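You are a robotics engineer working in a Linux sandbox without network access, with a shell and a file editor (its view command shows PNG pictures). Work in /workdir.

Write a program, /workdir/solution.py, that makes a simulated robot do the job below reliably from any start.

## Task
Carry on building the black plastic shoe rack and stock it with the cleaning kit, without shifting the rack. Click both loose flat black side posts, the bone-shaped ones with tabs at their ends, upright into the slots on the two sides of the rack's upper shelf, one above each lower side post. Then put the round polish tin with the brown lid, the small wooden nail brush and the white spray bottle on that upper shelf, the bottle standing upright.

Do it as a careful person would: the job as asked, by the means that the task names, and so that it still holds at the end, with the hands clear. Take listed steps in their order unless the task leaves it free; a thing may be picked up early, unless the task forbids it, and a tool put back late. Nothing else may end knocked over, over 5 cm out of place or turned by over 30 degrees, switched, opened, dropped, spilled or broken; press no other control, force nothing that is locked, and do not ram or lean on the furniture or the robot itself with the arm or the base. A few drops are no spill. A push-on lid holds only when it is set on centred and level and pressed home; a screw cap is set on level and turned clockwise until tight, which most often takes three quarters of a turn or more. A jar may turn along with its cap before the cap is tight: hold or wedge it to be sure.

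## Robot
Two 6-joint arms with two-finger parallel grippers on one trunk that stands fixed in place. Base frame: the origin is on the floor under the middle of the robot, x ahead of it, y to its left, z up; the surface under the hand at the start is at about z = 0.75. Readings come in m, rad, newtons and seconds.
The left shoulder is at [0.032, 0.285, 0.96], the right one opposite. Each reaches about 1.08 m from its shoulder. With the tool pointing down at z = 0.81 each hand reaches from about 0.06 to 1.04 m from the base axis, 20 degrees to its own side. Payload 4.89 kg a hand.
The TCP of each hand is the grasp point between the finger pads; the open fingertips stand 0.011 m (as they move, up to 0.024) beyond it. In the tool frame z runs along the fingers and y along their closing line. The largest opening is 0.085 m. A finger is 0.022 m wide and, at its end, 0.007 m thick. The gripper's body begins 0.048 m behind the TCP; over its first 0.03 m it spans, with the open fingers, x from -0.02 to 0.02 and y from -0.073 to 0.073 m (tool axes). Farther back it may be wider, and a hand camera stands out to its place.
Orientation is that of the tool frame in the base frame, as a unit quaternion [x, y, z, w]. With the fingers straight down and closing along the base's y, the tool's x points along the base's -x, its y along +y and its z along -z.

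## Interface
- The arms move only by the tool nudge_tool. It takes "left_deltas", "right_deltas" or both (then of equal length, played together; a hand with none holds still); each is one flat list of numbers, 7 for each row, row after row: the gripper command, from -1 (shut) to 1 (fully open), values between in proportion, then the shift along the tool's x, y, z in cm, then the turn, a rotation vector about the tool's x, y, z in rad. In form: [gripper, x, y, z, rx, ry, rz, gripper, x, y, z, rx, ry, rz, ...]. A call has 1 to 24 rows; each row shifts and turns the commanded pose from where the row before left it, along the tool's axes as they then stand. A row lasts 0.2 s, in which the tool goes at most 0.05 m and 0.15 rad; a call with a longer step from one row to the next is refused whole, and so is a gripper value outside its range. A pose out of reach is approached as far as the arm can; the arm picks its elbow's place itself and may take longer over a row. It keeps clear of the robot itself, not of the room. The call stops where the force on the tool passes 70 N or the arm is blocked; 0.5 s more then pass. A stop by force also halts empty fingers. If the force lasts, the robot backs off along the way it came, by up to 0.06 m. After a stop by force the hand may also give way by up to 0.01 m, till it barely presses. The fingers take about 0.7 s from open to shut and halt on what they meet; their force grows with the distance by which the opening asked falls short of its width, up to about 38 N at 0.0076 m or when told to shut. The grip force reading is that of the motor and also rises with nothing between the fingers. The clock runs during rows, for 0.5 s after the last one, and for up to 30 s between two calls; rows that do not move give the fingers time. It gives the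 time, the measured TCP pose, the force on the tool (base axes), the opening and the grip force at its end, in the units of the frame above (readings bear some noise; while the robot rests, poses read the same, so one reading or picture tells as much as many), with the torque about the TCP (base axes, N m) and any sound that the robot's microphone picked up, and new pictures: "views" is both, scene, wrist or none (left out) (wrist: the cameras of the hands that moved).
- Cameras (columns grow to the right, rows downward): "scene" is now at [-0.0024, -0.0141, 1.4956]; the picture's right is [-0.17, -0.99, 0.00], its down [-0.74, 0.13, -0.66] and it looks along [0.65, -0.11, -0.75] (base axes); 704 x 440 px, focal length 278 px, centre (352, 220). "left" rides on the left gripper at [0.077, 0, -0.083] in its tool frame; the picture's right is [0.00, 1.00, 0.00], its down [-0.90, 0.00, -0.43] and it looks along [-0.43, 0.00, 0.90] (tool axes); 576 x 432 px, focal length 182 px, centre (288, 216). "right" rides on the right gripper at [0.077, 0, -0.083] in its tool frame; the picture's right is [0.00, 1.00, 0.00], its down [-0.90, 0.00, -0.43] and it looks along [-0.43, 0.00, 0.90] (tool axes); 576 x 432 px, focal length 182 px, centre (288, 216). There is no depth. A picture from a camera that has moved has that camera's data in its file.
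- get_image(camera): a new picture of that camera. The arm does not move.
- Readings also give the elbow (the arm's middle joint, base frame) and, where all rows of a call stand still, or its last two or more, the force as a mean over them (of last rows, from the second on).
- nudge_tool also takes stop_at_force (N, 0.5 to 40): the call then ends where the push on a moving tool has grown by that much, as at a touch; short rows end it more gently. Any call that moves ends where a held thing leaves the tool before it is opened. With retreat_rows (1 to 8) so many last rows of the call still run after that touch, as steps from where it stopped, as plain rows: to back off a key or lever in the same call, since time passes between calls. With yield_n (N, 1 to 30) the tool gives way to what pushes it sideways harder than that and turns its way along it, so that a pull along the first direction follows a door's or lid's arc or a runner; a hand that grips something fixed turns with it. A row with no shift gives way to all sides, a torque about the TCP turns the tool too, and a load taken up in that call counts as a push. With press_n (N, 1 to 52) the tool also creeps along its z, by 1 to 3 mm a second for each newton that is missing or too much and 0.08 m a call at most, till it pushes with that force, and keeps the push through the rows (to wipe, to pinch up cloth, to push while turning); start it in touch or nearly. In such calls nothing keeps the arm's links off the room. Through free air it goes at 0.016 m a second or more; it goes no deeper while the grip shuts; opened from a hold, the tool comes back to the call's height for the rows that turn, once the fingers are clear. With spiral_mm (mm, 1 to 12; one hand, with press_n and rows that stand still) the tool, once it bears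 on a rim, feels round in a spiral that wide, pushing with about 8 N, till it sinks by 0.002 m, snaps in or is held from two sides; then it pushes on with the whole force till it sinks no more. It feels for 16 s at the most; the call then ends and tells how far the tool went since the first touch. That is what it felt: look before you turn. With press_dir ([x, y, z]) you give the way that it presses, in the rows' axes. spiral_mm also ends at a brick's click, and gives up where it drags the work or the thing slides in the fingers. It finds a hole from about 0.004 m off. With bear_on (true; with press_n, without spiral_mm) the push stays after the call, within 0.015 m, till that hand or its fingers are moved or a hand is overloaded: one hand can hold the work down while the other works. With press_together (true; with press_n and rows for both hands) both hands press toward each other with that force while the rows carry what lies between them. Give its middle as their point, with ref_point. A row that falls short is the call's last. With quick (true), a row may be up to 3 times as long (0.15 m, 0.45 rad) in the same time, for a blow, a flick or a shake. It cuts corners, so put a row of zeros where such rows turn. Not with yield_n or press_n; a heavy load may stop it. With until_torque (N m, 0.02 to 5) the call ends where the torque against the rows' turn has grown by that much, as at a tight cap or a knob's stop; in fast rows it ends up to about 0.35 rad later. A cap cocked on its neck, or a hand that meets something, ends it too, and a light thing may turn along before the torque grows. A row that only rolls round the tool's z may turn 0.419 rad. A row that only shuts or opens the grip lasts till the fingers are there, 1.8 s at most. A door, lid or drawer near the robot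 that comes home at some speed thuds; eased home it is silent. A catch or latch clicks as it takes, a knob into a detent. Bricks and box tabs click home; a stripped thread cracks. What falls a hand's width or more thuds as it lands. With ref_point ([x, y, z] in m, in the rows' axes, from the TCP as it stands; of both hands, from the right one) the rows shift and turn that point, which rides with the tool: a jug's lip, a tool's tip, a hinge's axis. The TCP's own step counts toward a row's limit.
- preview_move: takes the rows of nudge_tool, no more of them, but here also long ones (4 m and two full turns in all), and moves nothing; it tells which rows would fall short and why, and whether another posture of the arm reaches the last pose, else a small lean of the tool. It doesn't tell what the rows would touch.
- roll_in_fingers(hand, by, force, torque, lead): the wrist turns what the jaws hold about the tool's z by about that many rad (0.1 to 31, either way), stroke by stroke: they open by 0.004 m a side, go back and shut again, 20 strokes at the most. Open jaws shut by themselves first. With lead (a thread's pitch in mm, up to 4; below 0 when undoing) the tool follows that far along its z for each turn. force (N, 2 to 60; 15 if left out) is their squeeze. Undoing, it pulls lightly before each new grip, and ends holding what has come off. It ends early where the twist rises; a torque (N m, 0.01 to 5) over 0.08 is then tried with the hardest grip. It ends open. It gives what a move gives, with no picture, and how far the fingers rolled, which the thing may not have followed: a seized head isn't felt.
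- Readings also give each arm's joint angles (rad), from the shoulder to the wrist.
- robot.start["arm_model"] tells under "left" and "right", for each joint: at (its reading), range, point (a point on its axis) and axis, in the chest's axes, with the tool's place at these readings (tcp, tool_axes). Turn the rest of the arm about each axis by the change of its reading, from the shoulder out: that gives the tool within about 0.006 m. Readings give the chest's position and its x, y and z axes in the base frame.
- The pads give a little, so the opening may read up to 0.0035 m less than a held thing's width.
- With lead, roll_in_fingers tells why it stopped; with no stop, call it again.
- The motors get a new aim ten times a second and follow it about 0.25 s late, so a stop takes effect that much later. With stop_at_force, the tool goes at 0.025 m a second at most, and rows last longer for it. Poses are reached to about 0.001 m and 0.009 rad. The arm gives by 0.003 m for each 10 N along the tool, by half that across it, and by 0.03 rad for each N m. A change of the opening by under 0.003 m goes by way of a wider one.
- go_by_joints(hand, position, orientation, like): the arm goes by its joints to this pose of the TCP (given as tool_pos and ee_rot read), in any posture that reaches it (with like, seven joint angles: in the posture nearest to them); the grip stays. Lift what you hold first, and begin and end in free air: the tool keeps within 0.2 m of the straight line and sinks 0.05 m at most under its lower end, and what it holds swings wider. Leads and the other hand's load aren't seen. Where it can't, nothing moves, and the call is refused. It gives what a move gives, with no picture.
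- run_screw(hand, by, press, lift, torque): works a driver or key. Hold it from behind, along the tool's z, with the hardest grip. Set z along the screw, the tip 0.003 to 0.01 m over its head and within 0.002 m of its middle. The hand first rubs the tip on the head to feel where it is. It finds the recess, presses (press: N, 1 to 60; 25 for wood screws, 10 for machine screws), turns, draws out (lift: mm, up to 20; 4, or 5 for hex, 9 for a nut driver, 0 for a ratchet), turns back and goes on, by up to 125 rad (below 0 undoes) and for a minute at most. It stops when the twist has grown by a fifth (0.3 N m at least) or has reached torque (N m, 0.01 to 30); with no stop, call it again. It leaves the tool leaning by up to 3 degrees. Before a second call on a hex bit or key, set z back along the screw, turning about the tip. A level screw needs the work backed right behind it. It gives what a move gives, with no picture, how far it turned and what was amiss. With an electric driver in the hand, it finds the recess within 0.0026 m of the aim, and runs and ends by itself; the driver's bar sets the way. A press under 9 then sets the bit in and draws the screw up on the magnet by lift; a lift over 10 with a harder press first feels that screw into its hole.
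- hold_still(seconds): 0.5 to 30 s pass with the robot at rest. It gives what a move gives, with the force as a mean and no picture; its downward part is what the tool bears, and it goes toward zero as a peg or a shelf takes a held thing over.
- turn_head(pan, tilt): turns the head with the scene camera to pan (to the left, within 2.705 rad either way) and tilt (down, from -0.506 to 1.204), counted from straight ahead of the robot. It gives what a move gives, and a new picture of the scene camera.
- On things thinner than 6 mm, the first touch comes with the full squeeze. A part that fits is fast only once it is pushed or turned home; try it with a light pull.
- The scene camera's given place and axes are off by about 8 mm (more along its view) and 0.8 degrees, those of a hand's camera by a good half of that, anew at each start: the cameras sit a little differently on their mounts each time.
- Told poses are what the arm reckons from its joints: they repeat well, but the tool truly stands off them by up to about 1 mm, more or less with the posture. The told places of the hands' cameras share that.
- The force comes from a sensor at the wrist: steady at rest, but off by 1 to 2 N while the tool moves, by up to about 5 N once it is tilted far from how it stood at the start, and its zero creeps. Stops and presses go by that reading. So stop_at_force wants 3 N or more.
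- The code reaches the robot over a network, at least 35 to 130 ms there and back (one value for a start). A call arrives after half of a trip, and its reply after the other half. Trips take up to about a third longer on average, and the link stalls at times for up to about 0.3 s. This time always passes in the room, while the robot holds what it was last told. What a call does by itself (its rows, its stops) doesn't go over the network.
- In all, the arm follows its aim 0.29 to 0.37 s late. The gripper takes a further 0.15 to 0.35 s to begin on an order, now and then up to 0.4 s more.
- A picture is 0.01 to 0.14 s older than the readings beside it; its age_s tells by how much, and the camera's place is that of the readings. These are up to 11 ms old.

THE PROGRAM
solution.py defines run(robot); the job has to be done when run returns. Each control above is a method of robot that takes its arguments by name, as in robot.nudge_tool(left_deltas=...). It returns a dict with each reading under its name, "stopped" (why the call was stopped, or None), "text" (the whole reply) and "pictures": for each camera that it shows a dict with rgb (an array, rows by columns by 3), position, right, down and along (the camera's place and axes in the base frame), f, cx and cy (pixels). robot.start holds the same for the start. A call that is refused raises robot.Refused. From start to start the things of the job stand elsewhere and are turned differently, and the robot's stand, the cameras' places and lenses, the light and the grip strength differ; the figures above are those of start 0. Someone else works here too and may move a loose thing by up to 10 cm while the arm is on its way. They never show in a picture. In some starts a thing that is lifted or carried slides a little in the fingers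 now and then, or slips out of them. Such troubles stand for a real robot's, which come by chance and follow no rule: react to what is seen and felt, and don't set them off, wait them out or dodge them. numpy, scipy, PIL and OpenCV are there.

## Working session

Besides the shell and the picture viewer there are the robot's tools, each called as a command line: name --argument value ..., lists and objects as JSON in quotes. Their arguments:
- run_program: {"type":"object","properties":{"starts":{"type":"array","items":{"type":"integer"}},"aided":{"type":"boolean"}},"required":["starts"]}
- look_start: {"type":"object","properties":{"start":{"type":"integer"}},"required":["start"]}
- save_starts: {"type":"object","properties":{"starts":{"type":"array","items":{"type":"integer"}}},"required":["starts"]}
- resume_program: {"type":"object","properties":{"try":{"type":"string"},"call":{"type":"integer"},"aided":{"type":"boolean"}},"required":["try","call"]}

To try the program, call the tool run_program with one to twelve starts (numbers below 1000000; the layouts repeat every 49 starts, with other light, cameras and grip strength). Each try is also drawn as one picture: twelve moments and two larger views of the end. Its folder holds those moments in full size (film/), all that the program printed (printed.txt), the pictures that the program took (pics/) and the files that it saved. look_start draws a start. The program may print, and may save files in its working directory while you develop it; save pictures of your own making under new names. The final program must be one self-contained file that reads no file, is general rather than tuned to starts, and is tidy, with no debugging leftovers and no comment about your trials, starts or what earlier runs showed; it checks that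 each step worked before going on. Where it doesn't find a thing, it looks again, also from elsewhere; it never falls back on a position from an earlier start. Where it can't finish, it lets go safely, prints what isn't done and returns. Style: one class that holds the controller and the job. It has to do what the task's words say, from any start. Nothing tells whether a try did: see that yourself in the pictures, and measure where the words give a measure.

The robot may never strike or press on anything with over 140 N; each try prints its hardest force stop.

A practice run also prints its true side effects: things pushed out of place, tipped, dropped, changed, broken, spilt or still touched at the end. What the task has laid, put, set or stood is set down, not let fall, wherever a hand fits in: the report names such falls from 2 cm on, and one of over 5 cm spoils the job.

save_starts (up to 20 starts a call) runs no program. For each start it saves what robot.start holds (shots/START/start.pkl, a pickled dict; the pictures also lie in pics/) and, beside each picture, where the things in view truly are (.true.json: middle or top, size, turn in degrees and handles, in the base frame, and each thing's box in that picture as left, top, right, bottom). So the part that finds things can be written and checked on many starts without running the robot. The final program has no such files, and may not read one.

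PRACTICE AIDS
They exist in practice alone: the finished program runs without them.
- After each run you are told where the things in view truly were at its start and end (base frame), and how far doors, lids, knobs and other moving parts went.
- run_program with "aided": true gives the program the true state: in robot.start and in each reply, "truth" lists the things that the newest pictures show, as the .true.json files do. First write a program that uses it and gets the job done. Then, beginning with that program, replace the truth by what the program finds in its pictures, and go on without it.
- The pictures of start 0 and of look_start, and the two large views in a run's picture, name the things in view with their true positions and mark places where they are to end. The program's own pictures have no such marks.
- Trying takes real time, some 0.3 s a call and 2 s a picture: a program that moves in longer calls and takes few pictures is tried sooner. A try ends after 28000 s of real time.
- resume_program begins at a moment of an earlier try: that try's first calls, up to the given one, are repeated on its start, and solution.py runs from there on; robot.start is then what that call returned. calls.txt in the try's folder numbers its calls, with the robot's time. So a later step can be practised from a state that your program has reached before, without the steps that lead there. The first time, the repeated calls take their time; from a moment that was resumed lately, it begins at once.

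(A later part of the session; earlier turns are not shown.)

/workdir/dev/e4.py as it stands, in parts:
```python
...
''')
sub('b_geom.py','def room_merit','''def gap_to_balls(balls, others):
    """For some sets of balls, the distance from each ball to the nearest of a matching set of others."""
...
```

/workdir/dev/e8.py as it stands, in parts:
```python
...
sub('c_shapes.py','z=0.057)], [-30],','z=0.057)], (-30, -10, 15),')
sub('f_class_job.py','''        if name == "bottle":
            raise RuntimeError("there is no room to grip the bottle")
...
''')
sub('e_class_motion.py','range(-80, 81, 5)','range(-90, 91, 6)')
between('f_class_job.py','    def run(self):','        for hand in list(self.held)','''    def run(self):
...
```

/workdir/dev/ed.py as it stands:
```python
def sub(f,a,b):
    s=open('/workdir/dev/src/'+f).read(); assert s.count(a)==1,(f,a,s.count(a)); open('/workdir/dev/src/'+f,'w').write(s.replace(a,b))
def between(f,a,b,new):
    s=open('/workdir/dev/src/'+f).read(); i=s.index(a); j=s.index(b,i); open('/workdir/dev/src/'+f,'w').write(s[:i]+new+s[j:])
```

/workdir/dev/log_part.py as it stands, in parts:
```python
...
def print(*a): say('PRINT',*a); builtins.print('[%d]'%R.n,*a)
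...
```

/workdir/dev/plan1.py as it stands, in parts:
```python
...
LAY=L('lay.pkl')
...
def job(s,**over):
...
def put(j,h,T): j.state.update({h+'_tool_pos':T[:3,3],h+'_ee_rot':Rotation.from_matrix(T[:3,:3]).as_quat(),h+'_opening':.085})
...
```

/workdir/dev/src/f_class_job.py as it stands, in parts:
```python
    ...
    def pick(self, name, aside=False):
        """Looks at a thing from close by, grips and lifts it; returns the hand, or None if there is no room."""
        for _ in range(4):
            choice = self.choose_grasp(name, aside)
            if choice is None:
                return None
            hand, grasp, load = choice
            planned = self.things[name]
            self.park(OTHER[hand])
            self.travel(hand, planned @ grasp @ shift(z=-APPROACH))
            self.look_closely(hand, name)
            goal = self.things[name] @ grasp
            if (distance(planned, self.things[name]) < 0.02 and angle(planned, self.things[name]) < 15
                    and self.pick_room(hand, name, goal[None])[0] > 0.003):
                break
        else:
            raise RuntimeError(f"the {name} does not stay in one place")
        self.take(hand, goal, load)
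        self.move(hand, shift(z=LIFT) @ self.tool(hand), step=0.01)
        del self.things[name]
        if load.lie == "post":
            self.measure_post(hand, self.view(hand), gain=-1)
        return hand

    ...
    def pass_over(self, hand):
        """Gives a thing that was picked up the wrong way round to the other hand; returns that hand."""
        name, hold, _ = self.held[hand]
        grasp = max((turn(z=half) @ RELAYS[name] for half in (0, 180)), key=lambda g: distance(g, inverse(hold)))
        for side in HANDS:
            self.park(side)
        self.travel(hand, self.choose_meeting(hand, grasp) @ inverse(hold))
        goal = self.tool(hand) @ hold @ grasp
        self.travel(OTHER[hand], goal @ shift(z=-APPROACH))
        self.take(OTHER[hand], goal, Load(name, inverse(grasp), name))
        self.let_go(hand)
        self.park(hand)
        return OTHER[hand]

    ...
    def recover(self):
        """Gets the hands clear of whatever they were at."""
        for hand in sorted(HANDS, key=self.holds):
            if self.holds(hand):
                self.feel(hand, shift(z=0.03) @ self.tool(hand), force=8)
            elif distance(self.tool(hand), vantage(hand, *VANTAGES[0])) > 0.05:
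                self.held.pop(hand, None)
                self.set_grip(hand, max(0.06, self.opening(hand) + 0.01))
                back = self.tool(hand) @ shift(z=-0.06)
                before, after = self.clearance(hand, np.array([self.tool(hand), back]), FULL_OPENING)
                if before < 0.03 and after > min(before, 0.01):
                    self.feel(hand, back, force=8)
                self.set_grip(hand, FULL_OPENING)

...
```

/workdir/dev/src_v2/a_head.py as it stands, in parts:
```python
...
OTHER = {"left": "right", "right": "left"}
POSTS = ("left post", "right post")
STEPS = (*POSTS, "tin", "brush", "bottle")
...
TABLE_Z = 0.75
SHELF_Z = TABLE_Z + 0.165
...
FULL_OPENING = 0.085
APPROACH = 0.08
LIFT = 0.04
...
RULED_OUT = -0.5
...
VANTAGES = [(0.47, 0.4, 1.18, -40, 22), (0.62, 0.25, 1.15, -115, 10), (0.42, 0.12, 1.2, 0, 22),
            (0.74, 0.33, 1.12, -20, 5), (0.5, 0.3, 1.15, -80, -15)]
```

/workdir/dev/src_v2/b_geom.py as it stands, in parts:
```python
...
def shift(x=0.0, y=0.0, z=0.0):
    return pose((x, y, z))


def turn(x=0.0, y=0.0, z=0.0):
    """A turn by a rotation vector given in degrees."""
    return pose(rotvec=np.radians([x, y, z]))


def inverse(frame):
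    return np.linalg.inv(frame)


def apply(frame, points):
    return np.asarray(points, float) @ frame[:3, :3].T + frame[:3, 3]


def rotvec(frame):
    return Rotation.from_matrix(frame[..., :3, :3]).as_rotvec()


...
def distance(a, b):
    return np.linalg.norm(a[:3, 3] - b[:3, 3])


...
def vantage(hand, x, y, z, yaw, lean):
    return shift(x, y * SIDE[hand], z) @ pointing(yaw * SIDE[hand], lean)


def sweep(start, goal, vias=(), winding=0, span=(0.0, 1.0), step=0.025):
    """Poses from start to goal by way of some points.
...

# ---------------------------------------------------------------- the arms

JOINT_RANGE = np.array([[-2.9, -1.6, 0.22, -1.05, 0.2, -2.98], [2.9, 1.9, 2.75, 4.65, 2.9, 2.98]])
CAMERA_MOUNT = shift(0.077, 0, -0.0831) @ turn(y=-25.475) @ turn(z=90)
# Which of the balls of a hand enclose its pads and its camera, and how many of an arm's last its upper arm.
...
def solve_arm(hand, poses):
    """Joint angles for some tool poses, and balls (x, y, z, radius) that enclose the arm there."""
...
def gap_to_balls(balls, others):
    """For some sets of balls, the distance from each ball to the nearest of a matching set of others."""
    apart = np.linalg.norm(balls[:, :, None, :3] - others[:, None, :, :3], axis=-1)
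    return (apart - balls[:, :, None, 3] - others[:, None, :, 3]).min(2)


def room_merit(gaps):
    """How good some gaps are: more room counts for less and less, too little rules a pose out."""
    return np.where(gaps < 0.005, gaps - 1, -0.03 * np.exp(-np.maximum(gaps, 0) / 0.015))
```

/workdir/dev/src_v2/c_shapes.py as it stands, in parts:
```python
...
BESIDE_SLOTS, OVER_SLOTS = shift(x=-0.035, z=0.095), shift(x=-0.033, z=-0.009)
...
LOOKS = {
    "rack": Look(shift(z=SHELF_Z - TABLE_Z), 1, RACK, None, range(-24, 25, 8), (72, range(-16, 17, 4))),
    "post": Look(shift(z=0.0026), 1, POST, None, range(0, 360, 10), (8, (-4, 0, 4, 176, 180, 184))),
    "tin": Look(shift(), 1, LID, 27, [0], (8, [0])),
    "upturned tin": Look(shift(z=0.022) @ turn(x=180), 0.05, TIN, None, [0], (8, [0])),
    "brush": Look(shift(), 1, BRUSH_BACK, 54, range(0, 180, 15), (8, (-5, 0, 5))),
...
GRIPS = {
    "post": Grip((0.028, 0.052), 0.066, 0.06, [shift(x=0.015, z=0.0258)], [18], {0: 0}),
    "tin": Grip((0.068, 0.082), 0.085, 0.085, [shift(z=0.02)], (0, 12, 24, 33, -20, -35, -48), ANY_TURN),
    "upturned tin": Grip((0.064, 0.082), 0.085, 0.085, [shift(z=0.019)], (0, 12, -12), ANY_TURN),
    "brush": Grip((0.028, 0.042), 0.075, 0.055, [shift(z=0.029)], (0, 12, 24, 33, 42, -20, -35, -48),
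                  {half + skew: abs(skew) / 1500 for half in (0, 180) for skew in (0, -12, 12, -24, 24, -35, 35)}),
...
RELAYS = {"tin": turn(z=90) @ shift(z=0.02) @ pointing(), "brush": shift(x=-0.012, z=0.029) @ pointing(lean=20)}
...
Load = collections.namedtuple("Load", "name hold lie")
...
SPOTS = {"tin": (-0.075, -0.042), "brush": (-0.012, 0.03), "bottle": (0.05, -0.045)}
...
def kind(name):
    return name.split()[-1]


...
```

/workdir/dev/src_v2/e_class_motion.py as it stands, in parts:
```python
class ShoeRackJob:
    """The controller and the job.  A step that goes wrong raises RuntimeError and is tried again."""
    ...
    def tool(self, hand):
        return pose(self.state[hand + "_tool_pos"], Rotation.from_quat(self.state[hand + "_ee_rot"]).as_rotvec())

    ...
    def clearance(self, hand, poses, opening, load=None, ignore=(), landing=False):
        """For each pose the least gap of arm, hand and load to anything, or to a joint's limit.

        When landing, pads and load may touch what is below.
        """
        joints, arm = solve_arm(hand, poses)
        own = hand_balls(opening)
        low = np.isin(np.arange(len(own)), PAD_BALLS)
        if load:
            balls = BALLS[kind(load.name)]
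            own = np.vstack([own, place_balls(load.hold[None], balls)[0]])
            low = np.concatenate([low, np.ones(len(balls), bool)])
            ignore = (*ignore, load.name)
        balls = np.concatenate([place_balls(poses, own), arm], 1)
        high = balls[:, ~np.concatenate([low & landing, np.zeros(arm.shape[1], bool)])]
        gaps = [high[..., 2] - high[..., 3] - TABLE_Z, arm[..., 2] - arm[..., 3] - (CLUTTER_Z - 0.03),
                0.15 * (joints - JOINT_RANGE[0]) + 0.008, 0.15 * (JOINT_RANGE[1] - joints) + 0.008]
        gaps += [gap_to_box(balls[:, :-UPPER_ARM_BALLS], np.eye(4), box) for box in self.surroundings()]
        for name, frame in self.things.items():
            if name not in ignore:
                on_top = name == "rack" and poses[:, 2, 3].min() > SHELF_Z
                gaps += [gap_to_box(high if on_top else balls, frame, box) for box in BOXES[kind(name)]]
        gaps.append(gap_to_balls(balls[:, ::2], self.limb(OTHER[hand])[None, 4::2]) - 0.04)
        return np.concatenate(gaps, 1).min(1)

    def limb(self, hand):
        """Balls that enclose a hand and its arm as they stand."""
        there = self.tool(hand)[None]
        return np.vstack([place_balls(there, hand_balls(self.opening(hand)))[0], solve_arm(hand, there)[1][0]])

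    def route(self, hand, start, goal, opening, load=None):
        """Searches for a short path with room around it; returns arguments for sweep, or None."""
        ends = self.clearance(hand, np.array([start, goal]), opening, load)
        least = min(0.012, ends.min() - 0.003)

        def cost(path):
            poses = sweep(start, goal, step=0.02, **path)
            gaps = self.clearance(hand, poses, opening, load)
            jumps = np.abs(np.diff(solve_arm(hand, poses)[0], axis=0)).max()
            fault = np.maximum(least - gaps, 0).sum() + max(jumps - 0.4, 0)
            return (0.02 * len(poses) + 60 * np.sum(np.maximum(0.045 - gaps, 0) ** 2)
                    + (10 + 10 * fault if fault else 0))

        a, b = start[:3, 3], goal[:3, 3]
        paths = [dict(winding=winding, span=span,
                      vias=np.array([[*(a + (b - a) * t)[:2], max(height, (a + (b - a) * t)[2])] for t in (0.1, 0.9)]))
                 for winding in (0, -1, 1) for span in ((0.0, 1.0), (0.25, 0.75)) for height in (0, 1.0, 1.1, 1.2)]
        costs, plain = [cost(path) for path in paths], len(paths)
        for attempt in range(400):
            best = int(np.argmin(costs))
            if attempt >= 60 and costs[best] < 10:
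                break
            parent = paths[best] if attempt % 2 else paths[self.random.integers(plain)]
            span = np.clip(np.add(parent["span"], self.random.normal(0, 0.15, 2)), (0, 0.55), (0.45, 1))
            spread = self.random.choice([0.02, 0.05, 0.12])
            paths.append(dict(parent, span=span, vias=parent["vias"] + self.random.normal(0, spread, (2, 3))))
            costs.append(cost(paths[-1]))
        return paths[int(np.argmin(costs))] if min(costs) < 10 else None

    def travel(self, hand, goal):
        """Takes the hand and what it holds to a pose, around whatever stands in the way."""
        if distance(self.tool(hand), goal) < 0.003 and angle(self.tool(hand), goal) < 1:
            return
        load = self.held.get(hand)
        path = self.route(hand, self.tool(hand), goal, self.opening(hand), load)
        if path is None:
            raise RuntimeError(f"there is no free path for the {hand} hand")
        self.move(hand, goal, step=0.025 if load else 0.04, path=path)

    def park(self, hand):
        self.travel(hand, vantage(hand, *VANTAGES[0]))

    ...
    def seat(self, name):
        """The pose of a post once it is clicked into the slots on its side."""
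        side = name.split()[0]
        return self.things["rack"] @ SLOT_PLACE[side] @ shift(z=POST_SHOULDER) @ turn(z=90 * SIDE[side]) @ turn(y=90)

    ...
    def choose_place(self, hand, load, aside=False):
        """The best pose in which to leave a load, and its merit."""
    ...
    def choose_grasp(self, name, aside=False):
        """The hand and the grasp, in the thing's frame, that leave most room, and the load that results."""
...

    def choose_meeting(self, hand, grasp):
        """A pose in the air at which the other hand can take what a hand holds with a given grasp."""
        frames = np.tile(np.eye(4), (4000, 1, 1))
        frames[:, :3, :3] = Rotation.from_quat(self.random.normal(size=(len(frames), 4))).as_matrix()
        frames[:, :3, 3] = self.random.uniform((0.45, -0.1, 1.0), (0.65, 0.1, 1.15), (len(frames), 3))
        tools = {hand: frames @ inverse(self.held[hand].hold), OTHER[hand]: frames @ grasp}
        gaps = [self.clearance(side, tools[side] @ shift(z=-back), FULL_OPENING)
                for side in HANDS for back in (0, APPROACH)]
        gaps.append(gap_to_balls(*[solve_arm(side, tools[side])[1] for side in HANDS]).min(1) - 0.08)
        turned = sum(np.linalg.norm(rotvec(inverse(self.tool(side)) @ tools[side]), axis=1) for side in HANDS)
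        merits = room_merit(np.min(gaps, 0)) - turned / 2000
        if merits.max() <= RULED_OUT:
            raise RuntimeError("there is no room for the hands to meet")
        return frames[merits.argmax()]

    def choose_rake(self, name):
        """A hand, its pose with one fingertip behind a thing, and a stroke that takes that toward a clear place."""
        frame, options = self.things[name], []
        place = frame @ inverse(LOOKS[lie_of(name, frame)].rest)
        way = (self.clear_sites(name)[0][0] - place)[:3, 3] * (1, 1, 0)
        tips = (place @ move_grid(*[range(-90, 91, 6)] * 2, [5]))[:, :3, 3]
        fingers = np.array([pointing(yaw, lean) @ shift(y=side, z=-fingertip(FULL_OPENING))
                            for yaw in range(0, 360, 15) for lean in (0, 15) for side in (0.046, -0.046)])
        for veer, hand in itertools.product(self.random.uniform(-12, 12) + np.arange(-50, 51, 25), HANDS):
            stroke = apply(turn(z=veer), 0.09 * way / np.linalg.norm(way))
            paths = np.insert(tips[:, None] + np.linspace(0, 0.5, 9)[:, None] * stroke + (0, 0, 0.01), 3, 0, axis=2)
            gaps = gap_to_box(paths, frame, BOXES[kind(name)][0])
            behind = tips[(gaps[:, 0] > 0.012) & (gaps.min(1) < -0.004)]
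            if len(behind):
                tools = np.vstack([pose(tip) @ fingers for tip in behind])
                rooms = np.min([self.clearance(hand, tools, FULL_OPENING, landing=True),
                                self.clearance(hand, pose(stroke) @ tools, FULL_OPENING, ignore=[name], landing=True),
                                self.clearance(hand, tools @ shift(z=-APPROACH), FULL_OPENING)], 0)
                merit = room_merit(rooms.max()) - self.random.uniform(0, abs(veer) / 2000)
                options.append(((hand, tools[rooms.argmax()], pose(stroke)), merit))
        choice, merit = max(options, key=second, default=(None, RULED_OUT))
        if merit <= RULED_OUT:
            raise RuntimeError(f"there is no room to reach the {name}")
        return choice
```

run_program --starts '[78,79,80,81,82,83,84,85,86,87,88,89]'

```text
start 78: the program ran to its end; ended at 283 s after 113 calls; force stops 0; side effects: none; picture: runs/026_start78/film.png
truly, at the start (base frame, m): middle rack shelf middle [0.842, -0.127, 0.906], turned -88.0 degrees; brown shoe polish tin middle [0.67, 0.32, 0.76], turned -90.0 degrees; middle rack shelf top [0.842, -0.127, 0.915], turned -88.0 degrees; nail brush middle [0.889, 0.3, 0.767], turned -55.0 degrees; shoe cleaner spray bottle middle [0.429, -0.145, 0.872], turned 42.0 degrees; spray trigger middle [0.409, -0.162, 0.948], turned to -0.0 degrees (shut 0.0, open 20.0)
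truly, at the end (base frame, m): middle rack shelf middle [0.842, -0.126, 0.906], turned -88.0 degrees; brown shoe polish tin middle [0.768, -0.169, 0.925], turned -149.0 degrees; middle rack shelf top [0.842, -0.126, 0.915], turned -88.0 degrees; nail brush middle [0.822, -0.093, 0.932], turned 166.0 degrees; shoe cleaner spray bottle middle [0.904, -0.162, 1.037], turned -148.0 degrees; loose side post middle [0.792, -0.249, 0.98], turned -89.0 degrees; brown polish lid middle [0.768, -0.169, 0.934], turned -149.0 degrees
truly, parts that move: spray trigger turns from 0 (shut) to 20 (open) degrees: -0 at the start, -0 to -0 on the way, -0 at the end
[113] both posts are clicked in and the kit is on the shelf

start 79: the program ran to its end; ended at 272 s after 106 calls; force stops 0; side effects: none; picture: runs/026_start79/film.png
truly, at the start (base frame, m): middle rack shelf middle [0.842, -0.127, 0.906], turned -88.0 degrees; brown shoe polish tin middle [0.67, 0.32, 0.76], turned -90.0 degrees; middle rack shelf top [0.842, -0.127, 0.915], turned -88.0 degrees; nail brush middle [0.858, 0.15, 0.767], turned -70.0 degrees; shoe cleaner spray bottle middle [0.584, -0.073, 0.872], turned 109.0 degrees; spray trigger middle [0.592, -0.098, 0.948], turned to -0.0 degrees (shut 0.0, open 20.0)
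truly, at the end (base frame, m): middle rack shelf middle [0.842, -0.127, 0.906], turned -88.0 degrees; brown shoe polish tin middle [0.769, -0.17, 0.925], turned -149.0 degrees; middle rack shelf top [0.842, -0.127, 0.915], turned -88.0 degrees; nail brush middle [0.831, -0.096, 0.932], turned -14.0 degrees; shoe cleaner spray bottle middle [0.903, -0.17, 1.037], turned -163.0 degrees; loose side post middle [0.792, -0.25, 0.98], turned -89.0 degrees; brown polish lid middle [0.769, -0.17, 0.934], turned -149.0 degrees
truly, parts that move: spray trigger turns from 0 (shut) to 20 (open) degrees: -0 at the start, -0 to -0 on the way, -0 at the end
[106] both posts are clicked in and the kit is on the shelf

start 80: the program ran to its end; ended at 268 s after 105 calls; force stops 0; side effects: none; picture: runs/026_start80/film.png
truly, at the start (base frame, m): middle rack shelf middle [0.842, -0.077, 0.906], turned -88.0 degrees; brown shoe polish tin middle [0.67, 0.37, 0.76], turned -90.0 degrees; middle rack shelf top [0.842, -0.077, 0.915], turned -88.0 degrees; nail brush middle [0.93, 0.194, 0.767], turned -177.0 degrees; shoe cleaner spray bottle middle [0.536, -0.033, 0.872], turned 130.0 degrees; spray trigger middle [0.553, -0.053, 0.948], turned to -0.0 degrees (shut 0.0, open 20.0)
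truly, at the end (base frame, m): middle rack shelf middle [0.842, -0.078, 0.906], turned -88.0 degrees; brown shoe polish tin middle [0.768, -0.123, 0.925], turned -147.0 degrees; middle rack shelf top [0.842, -0.078, 0.915], turned -88.0 degrees; nail brush middle [0.831, -0.048, 0.932], turned -178.0 degrees; shoe cleaner spray bottle middle [0.897, -0.117, 1.037], turned -163.0 degrees; loose side post middle [0.792, -0.201, 0.98], turned -88.0 degrees
truly, parts that move: spray trigger turns from 0 (shut) to 20 (open) degrees: -0 at the start, -0 to -0 on the way, -0 at the end
[105] both posts are clicked in and the kit is on the shelf

start 81: the program ran to its end; ended at 321 s after 122 calls; force stops 0; side effects: none; picture: runs/026_start81/film.png
truly, at the start (base frame, m): middle rack shelf middle [0.842, -0.127, 0.906], turned -88.0 degrees; brown shoe polish tin middle [0.67, 0.32, 0.76], turned -90.0 degrees; middle rack shelf top [0.842, -0.127, 0.915], turned -88.0 degrees; nail brush middle [0.902, 0.132, 0.767], turned 40.0 degrees; shoe cleaner spray bottle middle [0.437, -0.092, 0.872], turned -180.0 degrees
truly, at the end (base frame, m): middle rack shelf middle [0.842, -0.127, 0.906], turned -88.0 degrees; brown shoe polish tin middle [0.77, -0.171, 0.925], turned -150.0 degrees; middle rack shelf top [0.842, -0.127, 0.915], turned -88.0 degrees; nail brush middle [0.829, -0.096, 0.932], turned -178.0 degrees; shoe cleaner spray bottle middle [0.902, -0.168, 1.037], turned -164.0 degrees; loose side post middle [0.793, -0.25, 0.98], turned -88.0 degrees; brown polish lid middle [0.77, -0.171, 0.934], turned -150.0 degrees
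truly, parts that move: spray trigger turns from 0 (shut) to 20 (open) degrees: -0 at the start, -0 to -0 on the way, -0 at the end
[79] there is no free path for the left hand
[81] the brush slipped out of the fingers
[122] both posts are clicked in and the kit is on the shelf

start 82: the program ran to its end; ended at 314 s after 121 calls; force stops 0; side effects: none; picture: runs/026_start82/film.png
truly, at the start (base frame, m): middle rack shelf middle [0.892, -0.027, 0.906], turned -88.0 degrees; brown shoe polish tin middle [0.72, 0.42, 0.76], turned -90.0 degrees; middle rack shelf top [0.892, -0.027, 0.915], turned -88.0 degrees; nail brush middle [0.775, 0.241, 0.767], turned 62.0 degrees; shoe cleaner spray bottle middle [0.469, -0.071, 0.872], turned -76.0 degrees; spray trigger middle [0.462, -0.045, 0.948], turned to -0.0 degrees (shut 0.0, open 20.0)
truly, at the end (base frame, m): middle rack shelf middle [0.892, -0.027, 0.906], turned -88.0 degrees; brown shoe polish tin middle [0.818, -0.07, 0.925], turned -146.0 degrees; middle rack shelf top [0.892, -0.027, 0.915], turned -88.0 degrees; nail brush middle [0.88, 0.003, 0.932], turned -178.0 degrees; shoe cleaner spray bottle middle [0.938, -0.07, 1.037], turned 17.0 degrees
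truly, parts that move: spray trigger turns from 0 (shut) to 20 (open) degrees: -0 at the start, -0 to -0 on the way, -0 at the end
[121] both posts are clicked in and the kit is on the shelf

start 83: the program ran to its end; ended at 278 s after 106 calls; force stops 0; side effects: none; picture: runs/026_start83/film.png
truly, at the start (base frame, m): middle rack shelf middle [0.892, -0.127, 0.906], turned -88.0 degrees; brown shoe polish tin middle [0.72, 0.32, 0.76], turned -90.0 degrees; middle rack shelf top [0.892, -0.127, 0.915], turned -88.0 degrees; nail brush middle [0.957, 0.102, 0.767], turned 171.0 degrees; shoe cleaner spray bottle middle [0.623, -0.068, 0.872], turned -162.0 degrees; spray trigger middle [0.648, -0.06, 0.948], turned to -0.0 degrees (shut 0.0, open 20.0); loose side post middle [0.539, 0.193, 0.754], turned -80.0 degrees
truly, at the end (base frame, m): middle rack shelf middle [0.892, -0.126, 0.906], turned -88.0 degrees; brown shoe polish tin middle [0.819, -0.173, 0.925], turned 135.0 degrees; middle rack shelf top [0.892, -0.126, 0.915], turned -88.0 degrees; nail brush middle [0.882, -0.098, 0.932], turned 167.0 degrees; shoe cleaner spray bottle middle [0.953, -0.181, 1.037], turned -163.0 degrees; loose side post middle [0.843, -0.249, 0.98], turned -88.0 degrees
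truly, parts that move: spray trigger turns from 0 (shut) to 20 (open) degrees: -0 at the start, -0 to -0 on the way, -0 at the end
[106] both posts are clicked in and the kit is on the shelf

start 84: the program ran to its end; ended at 568 s after 192 calls; force stops 0; side effects: nail brush tipped; picture: runs/026_start84/film.png
truly, at the start (base frame, m): middle rack shelf middle [0.792, -0.077, 0.906], turned -88.0 degrees; brown shoe polish tin middle [0.62, 0.37, 0.76], turned -90.0 degrees; middle rack shelf top [0.792, -0.077, 0.915], turned -88.0 degrees; nail brush middle [0.808, 0.26, 0.767], turned 28.0 degrees; shoe cleaner spray bottle middle [0.36, -0.075, 0.872], turned -106.0 degrees; spray trigger middle [0.367, -0.049, 0.948], turned to -0.0 degrees (shut 0.0, open 20.0)
truly, at the end (base frame, m): middle rack shelf middle [0.791, -0.077, 0.906], turned -88.0 degrees; brown shoe polish tin middle [0.716, -0.122, 0.925], turned 167.0 degrees; middle rack shelf top [0.791, -0.077, 0.915], turned -88.0 degrees; shoe cleaner spray bottle middle [0.36, -0.075, 0.872], turned -106.0 degrees; loose side post middle [0.741, -0.2, 0.98], turned -88.0 degrees; spray trigger middle [0.367, -0.049, 0.948], turned to -0.0 degrees (shut 0.0, open 20.0); brown polish lid middle [0.716, -0.122, 0.934], turned 167.0 degrees
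truly, parts that move: spray trigger turns from 0 (shut) to 20 (open) degrees: -0 at the start, -0 to -0 on the way, -0 at the end
[61] the tin slipped out of the fingers
[90] the brush is not in the fingers
[104] the brush slipped out of the fingers
[119] the brush slipped out of the fingers
[134] the brush slipped out of the fingers
[135] the brush slipped out of the fingers
[139] the brush slipped out of the fingers
[148] there is no room to reach the brush
[174] not found: brush
[179] there is no room to reach the brush
[187] the brush is not where it was
[192] not done: brush, bottle

start 85: the program ran to its end; ended at 268 s after 107 calls; force stops 0; side effects: none; picture: runs/026_start85/film.png
truly, at the start (base frame, m): middle rack shelf middle [0.892, -0.027, 0.906], turned -88.0 degrees; brown shoe polish tin middle [0.72, 0.42, 0.76], turned -90.0 degrees; middle rack shelf top [0.892, -0.027, 0.915], turned -88.0 degrees; nail brush middle [0.852, 0.389, 0.767], turned 71.0 degrees; shoe cleaner spray bottle middle [0.596, -0.104, 0.872], turned -93.0 degrees; spray trigger middle [0.598, -0.077, 0.948], turned to -0.0 degrees (shut 0.0, open 20.0); loose side post middle [0.537, -0.265, 0.754], turned 110.0 degrees; loose side post middle [0.539, 0.293, 0.754], turned -80.0 degrees
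truly, at the end (base frame, m): middle rack shelf middle [0.892, -0.028, 0.906], turned -88.0 degrees; brown shoe polish tin middle [0.821, -0.072, 0.925], turned -148.0 degrees; middle rack shelf top [0.892, -0.028, 0.915], turned -88.0 degrees; nail brush middle [0.879, 0.004, 0.932], turned 2.0 degrees; shoe cleaner spray bottle middle [0.935, -0.073, 1.037], turned 17.0 degrees
truly, parts that move: spray trigger turns from 0 (shut) to 20 (open) degrees: -0 at the start, -0 to -0 on the way, -0 at the end
[107] both posts are clicked in and the kit is on the shelf

start 86: the program ran to its end; ended at 273 s after 113 calls; force stops 0; side effects: none; picture: runs/026_start86/film.png
truly, at the start (base frame, m): middle rack shelf middle [0.842, -0.077, 0.906], turned -88.0 degrees; brown shoe polish tin middle [0.67, 0.37, 0.76], turned -90.0 degrees; middle rack shelf top [0.842, -0.077, 0.915], turned -88.0 degrees; nail brush middle [0.984, 0.19, 0.767], turned -58.0 degrees; shoe cleaner spray bottle middle [0.56, -0.131, 0.872], turned 121.0 degrees; spray trigger middle [0.574, -0.154, 0.948], turned to -0.0 degrees (shut 0.0, open 20.0); lower side post middle [0.791, -0.2, 0.832], turned -88.0 degrees; loose side post middle [0.487, -0.315, 0.754], turned 110.0 degrees
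truly, at the end (base frame, m): middle rack shelf middle [0.842, -0.077, 0.906], turned -88.0 degrees; brown shoe polish tin middle [0.768, -0.122, 0.925], turned -148.0 degrees; middle rack shelf top [0.842, -0.077, 0.915], turned -88.0 degrees; nail brush middle [0.829, -0.047, 0.932], turned 1.0 degrees; shoe cleaner spray bottle middle [0.903, -0.115, 1.037], turned -164.0 degrees; loose side post middle [0.791, -0.2, 0.98], turned -89.0 degrees
truly, parts that move: spray trigger turns from 0 (shut) to 20 (open) degrees: -0 at the start, -0 to -0 on the way, -0 at the end
[113] both posts are clicked in and the kit is on the shelf

start 87: the program ran to its end; ended at 270 s after 105 calls; force stops 0; side effects: none; picture: runs/026_start87/film.png
truly, at the start (base frame, m): middle rack shelf middle [0.892, -0.077, 0.906], turned -88.0 degrees; brown shoe polish tin middle [0.72, 0.37, 0.76], turned -90.0 degrees; middle rack shelf top [0.892, -0.077, 0.915], turned -88.0 degrees; nail brush middle [0.903, 0.359, 0.767], turned 88.0 degrees; shoe cleaner spray bottle middle [0.626, -0.081, 0.872], turned 6.0 degrees; spray trigger middle [0.599, -0.084, 0.948], turned to -0.0 degrees (shut 0.0, open 20.0); loose side post middle [0.539, 0.243, 0.754], turned -80.0 degrees; loose side post middle [0.537, -0.315, 0.754], turned 110.0 degrees
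truly, at the end (base frame, m): middle rack shelf middle [0.892, -0.077, 0.906], turned -88.0 degrees; brown shoe polish tin middle [0.818, -0.123, 0.925], turned 154.0 degrees; middle rack shelf top [0.892, -0.077, 0.915], turned -88.0 degrees; nail brush middle [0.878, -0.048, 0.932], turned 2.0 degrees; shoe cleaner spray bottle middle [0.937, -0.122, 1.037], turned 17.0 degrees
truly, parts that move: spray trigger turns from 0 (shut) to 20 (open) degrees: -0 at the start, -0 to -0 on the way, -0 at the end
[105] both posts are clicked in and the kit is on the shelf

start 88: the program ran to its end; ended at 263 s after 106 calls; force stops 0; side effects: none; picture: runs/026_start88/film.png
truly, at the start (base frame, m): middle rack shelf middle [0.842, -0.027, 0.906], turned -88.0 degrees; brown shoe polish tin middle [0.67, 0.42, 0.76], turned -90.0 degrees; middle rack shelf top [0.842, -0.027, 0.915], turned -88.0 degrees; nail brush middle [0.718, 0.275, 0.767], turned -123.0 degrees; shoe cleaner spray bottle middle [0.473, -0.069, 0.872], turned -141.0 degrees; spray trigger middle [0.493, -0.052, 0.948], turned to -0.0 degrees (shut 0.0, open 20.0)
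truly, at the end (base frame, m): middle rack shelf middle [0.843, -0.027, 0.906], turned -88.0 degrees; brown shoe polish tin middle [0.769, -0.07, 0.925], turned -147.0 degrees; middle rack shelf top [0.843, -0.027, 0.915], turned -88.0 degrees; nail brush middle [0.814, 0.018, 0.932], turned -58.0 degrees; shoe cleaner spray bottle middle [0.901, -0.067, 1.037], turned -148.0 degrees
truly, parts that move: spray trigger turns from 0 (shut) to 20 (open) degrees: -0 at the start, -0 to -0 on the way, -0 at the end
[106] both posts are clicked in and the kit is on the shelf

start 89: the program ran to its end; ended at 320 s after 129 calls; force stops 0; side effects: none; picture: runs/026_start89/film.png
truly, at the start (base frame, m): middle rack shelf middle [0.892, -0.077, 0.906], turned -88.0 degrees; brown shoe polish tin middle [0.72, 0.37, 0.76], turned -90.0 degrees; middle rack shelf top [0.892, -0.077, 0.915], turned -88.0 degrees; nail brush middle [0.793, 0.275, 0.767], turned 29.0 degrees; shoe cleaner spray bottle middle [0.662, -0.065, 0.872], turned -87.0 degrees; spray trigger middle [0.66, -0.038, 0.948], turned to -0.0 degrees (shut 0.0, open 20.0); loose side post middle [0.537, -0.315, 0.754], turned 110.0 degrees
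truly, at the end (base frame, m): middle rack shelf middle [0.893, -0.078, 0.906], turned -88.0 degrees; brown shoe polish tin middle [0.817, -0.104, 0.925], turned -111.0 degrees; middle rack shelf top [0.893, -0.078, 0.915], turned -88.0 degrees; nail brush middle [0.877, -0.048, 0.932], turned 167.0 degrees; shoe cleaner spray bottle middle [0.96, -0.117, 1.037], turned -164.0 degrees
truly, parts that move: spray trigger turns from 0 (shut) to 20 (open) degrees: -0 at the start, -0 to -0 on the way, -0 at the end
[65] the tin slipped out of the fingers
[129] both posts are clicked in and the kit is on the shelf
```

```bash
cd /workdir; sed -n '/grasp brush/,$p' runs/026_start84/trace.txt | grep -v "changed by as much" | sed 's/ cal \[.*//' | cut -c1-150 | head -60; echo; sed -n '/grasp brush/,$p' runs/026_start81/trace.txt | cut -c1-150 | head -9
```

```text
[84 208s] grasp brush ('left', 'brush', 0, 0)
[86 219s] close brush (809.3 260.2 750.0 | 27.7) [-3.0, 2.1, 0.0, 0.0, 0.0, -0.1]
[89 226s] feel False [-0.5, -0.0, 0.0] 
[90 228s] PRINT the brush is not in the fingers
[92 232s] feel False [0.9, -0.1, 0.4] 
[96 239s] survey brush(753.5 323.4 750.0 | 25.0)
[96 239s] grasp brush ('left', 'brush', 0, 0)
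[98 252s] close brush (750.8 324.9 750.0 | 25.2) [-1.8, 2.4, 0.0, 0.0, 0.0, 0.2]
[101 259s] feel False [-0.2, 1.0, -0.0] 
[104 270s]    !  stopped in row 24 (left hand): the held thing left the tool; the commanded pose is now the measured one heard: thud
[104 270s] PRINT the brush slipped out of the fingers
[109 280s] survey brush(680.6 271.5 767.2 | -108.3 up 0.00 1.00 0.00)
[109 280s] grasp brush ('left', 'sideways brush', 8, 0)
[111 291s] close brush (659.4 278.3 784.4 | -107.7 up 0.00 -0.00 -1.00) [0.3, 17.2, 22.3, 90.0, 0.4, -0.4]
[111 291s] grasp brush ('left', 'upturned brush', 8, 0)
[113 295s] close brush (659.0 277.7 784.4 | -107.7 up 0.00 -0.00 -1.00) [0.7, 0.2, -0.0, -0.0, -0.0, -0.0]
[116 302s] feel False [0.6, -0.5, 0.0] 
[119 310s]    !  stopped in row 15 (left hand): the held thing left the tool; the commanded pose is now the measured one heard: thud
[119 310s] PRINT the brush slipped out of the fingers
[124 317s] survey brush(611.3 276.8 784.4 | 102.1 up 0.00 0.00 -1.00)
[124 317s] grasp brush ('left', 'upturned brush', 8, 0)
[127 330s] close brush (607.1 279.9 784.4 | 102.1 up 0.00 0.00 -1.00) [3.8, -3.4, -0.0, 0.0, -0.0, 0.0]
[130 338s] feel False [-0.1, -0.6, 0.0] 
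[134 351s]    !  stopped in row 12 (left hand): the held thing left the tool; the commanded pose is now the measured one heard: thud, thud
[134 351s] PRINT the brush slipped out of the fingers
[135 353s] PRINT the brush slipped out of the fingers
[139 373s] PRINT the brush slipped out of the fingers
[148 404s] survey brush(622.7 447.6 767.2 | 176.4 up 0.00 1.00 0.00)
[148 404s] grasp brush None
[148 404s] grasp brush None
[148 404s] PRINT there is no room to reach the brush
[174 496s] PRINT not found: brush
[179 513s] survey
[179 513s] grasp brush None
[179 513s] grasp brush None
[179 513s] PRINT there is no room to reach the brush
[184 538s] survey
[184 538s] grasp brush None
[184 538s] grasp brush None
[187 554s] PRINT the brush is not where it was
[189 560s] feel False [0.2, 0.4, 0.1] 
[192 568s] PRINT not done: brush, bottle
[192 568s] cpu 159

[72 176s] grasp brush ('left', 'brush', 12, 0)
[74 187s] close brush (902.4 132.2 750.0 | 40.2) [-0.1, 0.4, 0.0, 0.0, 0.0, -0.2]
[77 194s] feel False [-0.6, -0.4, -0.2] 
[79 199s] PRINT there is no free path for the left hand
[80 203s] feel False [-0.2, -0.4, 0.8] (902.8 131.9 819.6 | 40.5)
[81 208s]    !  stopped in row 20 (left hand): the held thing left the tool; the commanded pose is now the measured one
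[81 208s] PRINT the brush slipped out of the fingers
[86 216s] survey brush(756.9 311.1 750.0 | 21.8) cal [0.89, 0.9]
[86 216s] grasp brush ('left', 'brush', 20, 0)
```

View /workdir/runs/026_start84/film.png

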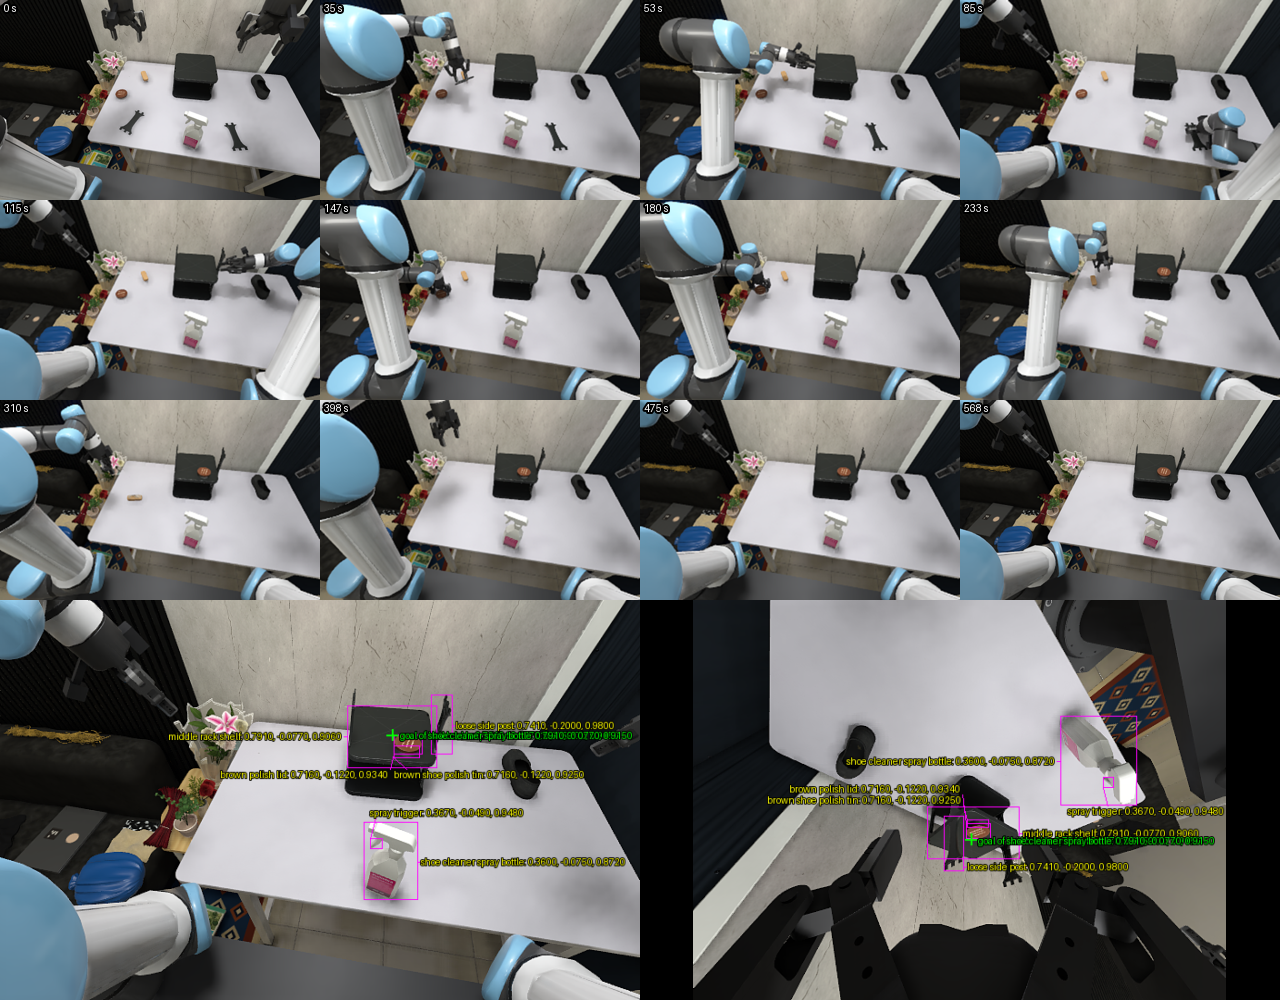

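```bash
cd /workdir/dev; cp -r src src_v3; cat > /tmp/e.py <<'E'
import sys; sys.path.insert(0,'/workdir/dev')
from ed import *
between('e_class_motion.py','    def route(self, hand, start, goal','    def travel(self, hand, goal):','''    def exposure(self, frames):
        """How badly a thing could fall from each of some poses: worse from higher up and near the table's edge."""
        points = frames[:, :3, 3]
        over_shelf = np.abs(apply(inverse(self.things["rack"]), points)[:, :2]).max(1) < 0.11
        heights = points[:, 2] - np.where(over_shelf, SHELF_Z, TABLE_Z)
        inside = np.minimum(points[:, :2] - self.table[0], self.table[1] - points[:, :2]).min(1)
        return np.maximum(heights - 0.05, 0.02) * (1 + 4 * np.exp(-np.maximum(inside, -0.05) / 0.1))

    def route(self, hand, start, goal, opening, load=None):
        """Searches for a short path with room around it that keeps a load low; returns arguments for sweep, or None."""
        ends = self.clearance(hand, np.array([start, goal]), opening, load)
        least = min(0.012, ends.min() - 0.003)

        def judge(path):
            poses = sweep(start, goal, step=0.02, **path)
            gaps = self.clearance(hand, poses, opening, load)
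            jumps = np.abs(np.diff(solve_arm(hand, poses)[0], axis=0)).max()
            fault = np.maximum(least - gaps, 0).sum() + max(jumps - 0.4, 0)
            cost = 0.02 * len(poses) + 100 * np.sum(np.maximum(0.045 - gaps, 0) ** 2)
            return path, (fault, cost + (0.15 * self.exposure(poses @ load.hold).sum() if load else 0))

        def vary(path):
            span = np.clip(np.add(path["span"], self.random.normal(0, 0.1, 2)), 0, 1)
            spreads = self.random.choice([0, 0, 0.015, 0.04, 0.1], (3, 1))
            return dict(path, span=span if span[1] > span[0] + 0.1 else path["span"],
                        vias=path["vias"] + self.random.normal(0, spreads, (3, 3)))

        plain = [judge(path) for path in plain_paths(start[:3, 3], goal[:3, 3])]
        rivals = sorted(plain, key=second)[:4]
        for attempt in range(600):
            path, (fault, _) = min(rivals, key=second)
            if not fault and attempt >= (300 if load else 60):
                return path
            which = attempt % len(rivals)
            parent, _ = plain[self.random.integers(len(plain))] if fault and attempt % 3 == 0 else rivals[which]
            rivals[which] = min(rivals[which], judge(vary(parent)), key=second)
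        return None

''')
sub('b_geom.py','''

# ---------------------------------------------------------------- the arms
''','''

def plain_paths(start, goal):
    """Arguments for sweep between two points: straight or over an arch, rising at once or after a low stretch."""
    for winding, height, low in itertools.product((0, -1, 1), (0, 1.0, 1.1, 1.2), (False, True)):
        vias = start + np.outer((0.3, 0.35, 0.9) if low else (0.1, 0.5, 0.9), goal - start)
        vias[:, 2] = np.maximum(vias[:, 2], height)
        if low:
            vias[0, 2] = start[2] + 0.03
        for span in ((0.0, 1.0), (0.0, 0.25) if low else (0.25, 0.75)):
            yield dict(vias=vias, winding=winding, span=span)


# ---------------------------------------------------------------- the arms
''')
sub('e_class_motion.py','''        gaps.append(gap_to_balls(balls[:, ::2], self.limb(OTHER[hand])[None, 4::2]) - 0.04)
''','''        if OTHER[hand] not in ignore:
            gaps.append(gap_to_balls(balls[:, ::2], self.limb(OTHER[hand])[None, 4::2]) - 0.04)
''')
sub('e_class_motion.py','''        When landing, pads and load may touch what is below.
''','''        Things or the other hand may be ignored by name.  When landing, pads and load may touch what is below.
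''')
between('e_class_motion.py','    def choose_meeting(self, hand, grasp):','    def choose_rake(self, name):','''    def choose_meeting(self, hand, grasp):
        """A pose low over the table at which the other hand can take what a hand holds with a given grasp."""
        options = []
        for _ in range(10):
            frames = np.tile(np.eye(4), (3000, 1, 1))
            frames[:, :3, :3] = Rotation.from_quat(self.random.normal(size=(len(frames), 4))).as_matrix()
            frames[:, :3, 3] = self.random.uniform((0.42, -0.3, 0.82), (0.72, 0.3, 1.12), (len(frames), 3))
            tools = {hand: frames @ inverse(self.held[hand].hold), OTHER[hand]: frames @ grasp}
            gaps = [self.clearance(side, tools[side] @ shift(z=-back), FULL_OPENING, ignore=HANDS)
                    for side in HANDS for back in (0, APPROACH)]
            gaps.append(gap_to_balls(*[solve_arm(side, tools[side])[1] for side in HANDS]).min(1) - 0.08)
            turned = sum(np.linalg.norm(rotvec(inverse(self.tool(side)) @ tools[side]), axis=1) for side in HANDS)
            merits = room_merit(np.min(gaps, 0)) - turned / 1000 - self.exposure(frames) / 30
            options.append((frames[merits.argmax()], merits.max()))
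        frame, merit = max(options, key=second)
        if merit <= RULED_OUT:
            raise RuntimeError("there is no room for the hands to meet")
        return frame

''')
sub('f_class_job.py','''        for side in HANDS:
            self.park(side)
        self.travel(hand, self.choose_meeting''','''        self.park(OTHER[hand])
        self.travel(hand, self.choose_meeting''')
sub('f_class_job.py','''            elif distance(self.tool(hand), vantage(hand, *VANTAGES[0])) > 0.05:
                self.held.pop(hand, None)
''','''            elif self.held.pop(hand, None) or distance(self.tool(hand), vantage(hand, *VANTAGES[0])) > 0.05:
''')
E
python3 /tmp/e.py; cat > t49.py <<'E'
import sys
from plan1 import *
OLD={}; exec(compile(''.join(open(f).read() for f in sorted(glob.glob('src_v3/[a-z]_*.py'))),'old','exec'),OLD)
def one(s):
    j=job(s); out=[]
    for n in STEPS:
        c=j.choose_grasp(n)
        if c is None:
            j.things[n]=j.seat(n) if n in POSTS else j.things['rack']@shift(*SPOTS[n]); continue
        h,G,load=c; A=shift(z=LIFT)@j.things.pop(n)@G; F,m=j.choose_place(h,load)
        B=(F@BESIDE_SLOTS if n in POSTS else shift(z=LIFT)@F)@inverse(load.hold); w=GRIPS[load.lie].width[1]; row=[]
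        for route in (OLD['ShoeRackJob'].route,ShoeRackJob.route):
            t=time.time(); p=route(j,h,A,B,w,load); t=time.time()-t
            if p is None: row.append([np.nan]*5); continue
            Q=sweep(A,B,step=.02,**p); row.append([len(Q),j.exposure(Q@load.hold).sum(),(Q@load.hold)[:,2,3].max()-.75,1e3*j.clearance(h,Q[2:-2],w,load).min(),t])
        j.things[n]=F; out.append((kind(n),row))
    return out
if __name__=='__main__':
    from multiprocessing import Pool
    with Pool(2) as p: R=sum(p.map(one,eval(sys.argv[1]),1),[])
    for k in ('post','tin','brush','bottle'):
        a=np.array([r for n,r in R if n==k])
        for i in (0,1): print(k,('old','new')[i],'none',np.isnan(a[:,i,0]).sum(),'n,expo,top,gap,t',np.nanmean(a[:,i],0).round(2),'max expo %.1f min gap %.0f'%(np.nanmax(a[:,i,1]),np.nanmin(a[:,i,3])))
E
export OMP_NUM_THREADS=1 OPENBLAS_NUM_THREADS=1; time timeout 570 python3 t49.py "list(range(0,49,2))+[35]"
```

```text
post old none 0 n,expo,top,gap,t [57.63 11.26  0.27 37.83  0.52] max expo 16.6 min gap 31
post new none 0 n,expo,top,gap,t [58.75  6.26  0.26 32.65  1.78] max expo 8.5 min gap 26
tin old none 0 n,expo,top,gap,t [51.12 14.15  0.4  37.2   0.42] max expo 20.1 min gap 27
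tin new none 0 n,expo,top,gap,t [44.92  5.65  0.28 31.74  1.49] max expo 10.1 min gap 24
brush old none 1 n,expo,top,gap,t [47.96 12.56  0.38 19.54  0.51] max expo 19.1 min gap 12
brush new none 0 n,expo,top,gap,t [47.16  8.46  0.35 21.58  1.48] max expo 15.0 min gap 12
bottle old none 0 n,expo,top,gap,t [42.81  6.18  0.26 33.73  0.45] max expo 18.7 min gap 21
bottle new none 0 n,expo,top,gap,t [40.58  3.62  0.26 33.73  1.5 ] max expo 6.9 min gap 19
real	3m11.553s
user	6m10.226s
sys	0m4.816s
```

```bash
cd /workdir/dev; cat > t50.py <<'E'
from plan1 import *
def one(k):
    rng=np.random.default_rng(k); j=job(k); lie=('upturned brush','sideways brush','upturned brush','sideways brush','upturned tin')[k%5]; n=kind(lie)
    for m in POSTS: j.things[m]=j.seat(m)
    if n=='brush': j.things['tin']=j.things['rack']@shift(*SPOTS['tin'])
    p=rng.uniform((.55,.12),(.85,.33))+LAY[k]['off']
    j.things[n]=shift(*p,.75)@turn(z=rng.uniform(0,360))@LOOKS[lie].rest
    c=j.choose_grasp(n)
    if not c: return k,lie,p.round(2),None
    h,G,load=c; j.held[h]=load; T=shift(z=LIFT)@j.things.pop(n)@G; put(j,h,T); t=time.time()
    g=max((turn(z=half) @ RELAYS[n] for half in (0, 180)), key=lambda g: distance(g, inverse(load.hold)))
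    F=j.choose_meeting(h,g); A,B=F@inverse(load.hold),F@g; t=time.time()-t; o=OTHER[h]
    r1=j.route(h,T,A,.036,load); e1=r1 and j.exposure(sweep(T,A,step=.02,**r1)@load.hold).sum().round(1); put(j,h,A)
    r2=j.route(o,j.tool(o),B@shift(z=-.08),.085); put(j,o,B); put(j,h,A@shift(z=-.08)); j.things[n]=F
    r3=j.route(h,j.tool(h),vantage(h,*VANTAGES[0]),.085); put(j,h,vantage(h,*VANTAGES[0]))
    l2=Load(n,inverse(g),n); P,m=j.choose_place(o,l2); E=shift(z=LIFT)@P@g; r4=j.route(o,B,E,.036,l2)
    return k,lie[:4],n,h[0],F[:3,3].round(2),e1,r2 is not None,r3 is not None,round(m,2),r4 and j.exposure(sweep(B,E,step=.02,**r4)@l2.hold).sum().round(1),'%.0fs'%t
if __name__=='__main__':
    from multiprocessing import Pool
    with Pool(2) as p:
        for r in p.imap(one,range(20)): print(*r)
E
export OMP_NUM_THREADS=1 OPENBLAS_NUM_THREADS=1; time timeout 570 python3 t50.py
```

```text
0 uptu brush l [ 0.62 -0.21  1.07] 15.2 True True -0.01 14.2 4s
1 side brush l [ 0.63 -0.27  0.91] 6.9 True True -0.01 12.2 4s
2 uptu brush l [0.64 0.08 1.06] 5.3 True True -0.01 6.7 4s
3 side brush l [0.46 0.11 0.83] 1.3 True True -0.01 4.0 4s
4 uptu tin l [ 0.64 -0.26  1.08] 20.6 True True -0.0 10.1 4s
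5 uptu brush l [0.64 0.06 1.1 ] 6.5 True True -0.01 5.4 4s
6 side brush l [ 0.63 -0.27  0.91] 13.8 True True -0.01 12.2 4s
7 uptu brush l [ 0.7  -0.16  1.02] 19.6 True True -0.01 8.6 4s
8 side brush l [0.44 0.03 0.84] 2.7 True True -0.01 6.7 4s
9 uptu tin l [0.55 0.14 1.03] 7.6 True True -0.0 11.4 4s
10 uptu brush l [0.67 0.09 1.03] 5.3 True True -0.01 6.9 4s
11 side brush l [0.43 0.18 0.86] 1.3 True True -0.01 7.3 4s
12 uptu brush l [ 0.62 -0.21  1.07] 12.6 True True -0.01 15.2 4s
13 side brush l [0.57 0.22 0.87] 1.3 True True -0.01 6.9 4s
14 uptu tin l [0.66 0.13 1.05] 7.7 True True -0.0 7.3 4s
15 uptu brush l [0.67 0.09 1.03] 15.2 True True -0.01 6.9 4s
16 side brush l [0.55 0.09 0.83] 1.2 True True -0.01 6.2 4s
17 uptu brush l [ 0.62 -0.21  1.07] 5.8 True True -0.01 14.2 4s
18 side brush l [ 0.53 -0.2   0.83] 1.4 True True -0.01 21.2 4s
19 uptu tin l [ 0.66 -0.25  1.03] 8.9 True True -0.0 11.7 4s
real	1m33.141s
user	3m1.086s
sys	0m2.698s
```

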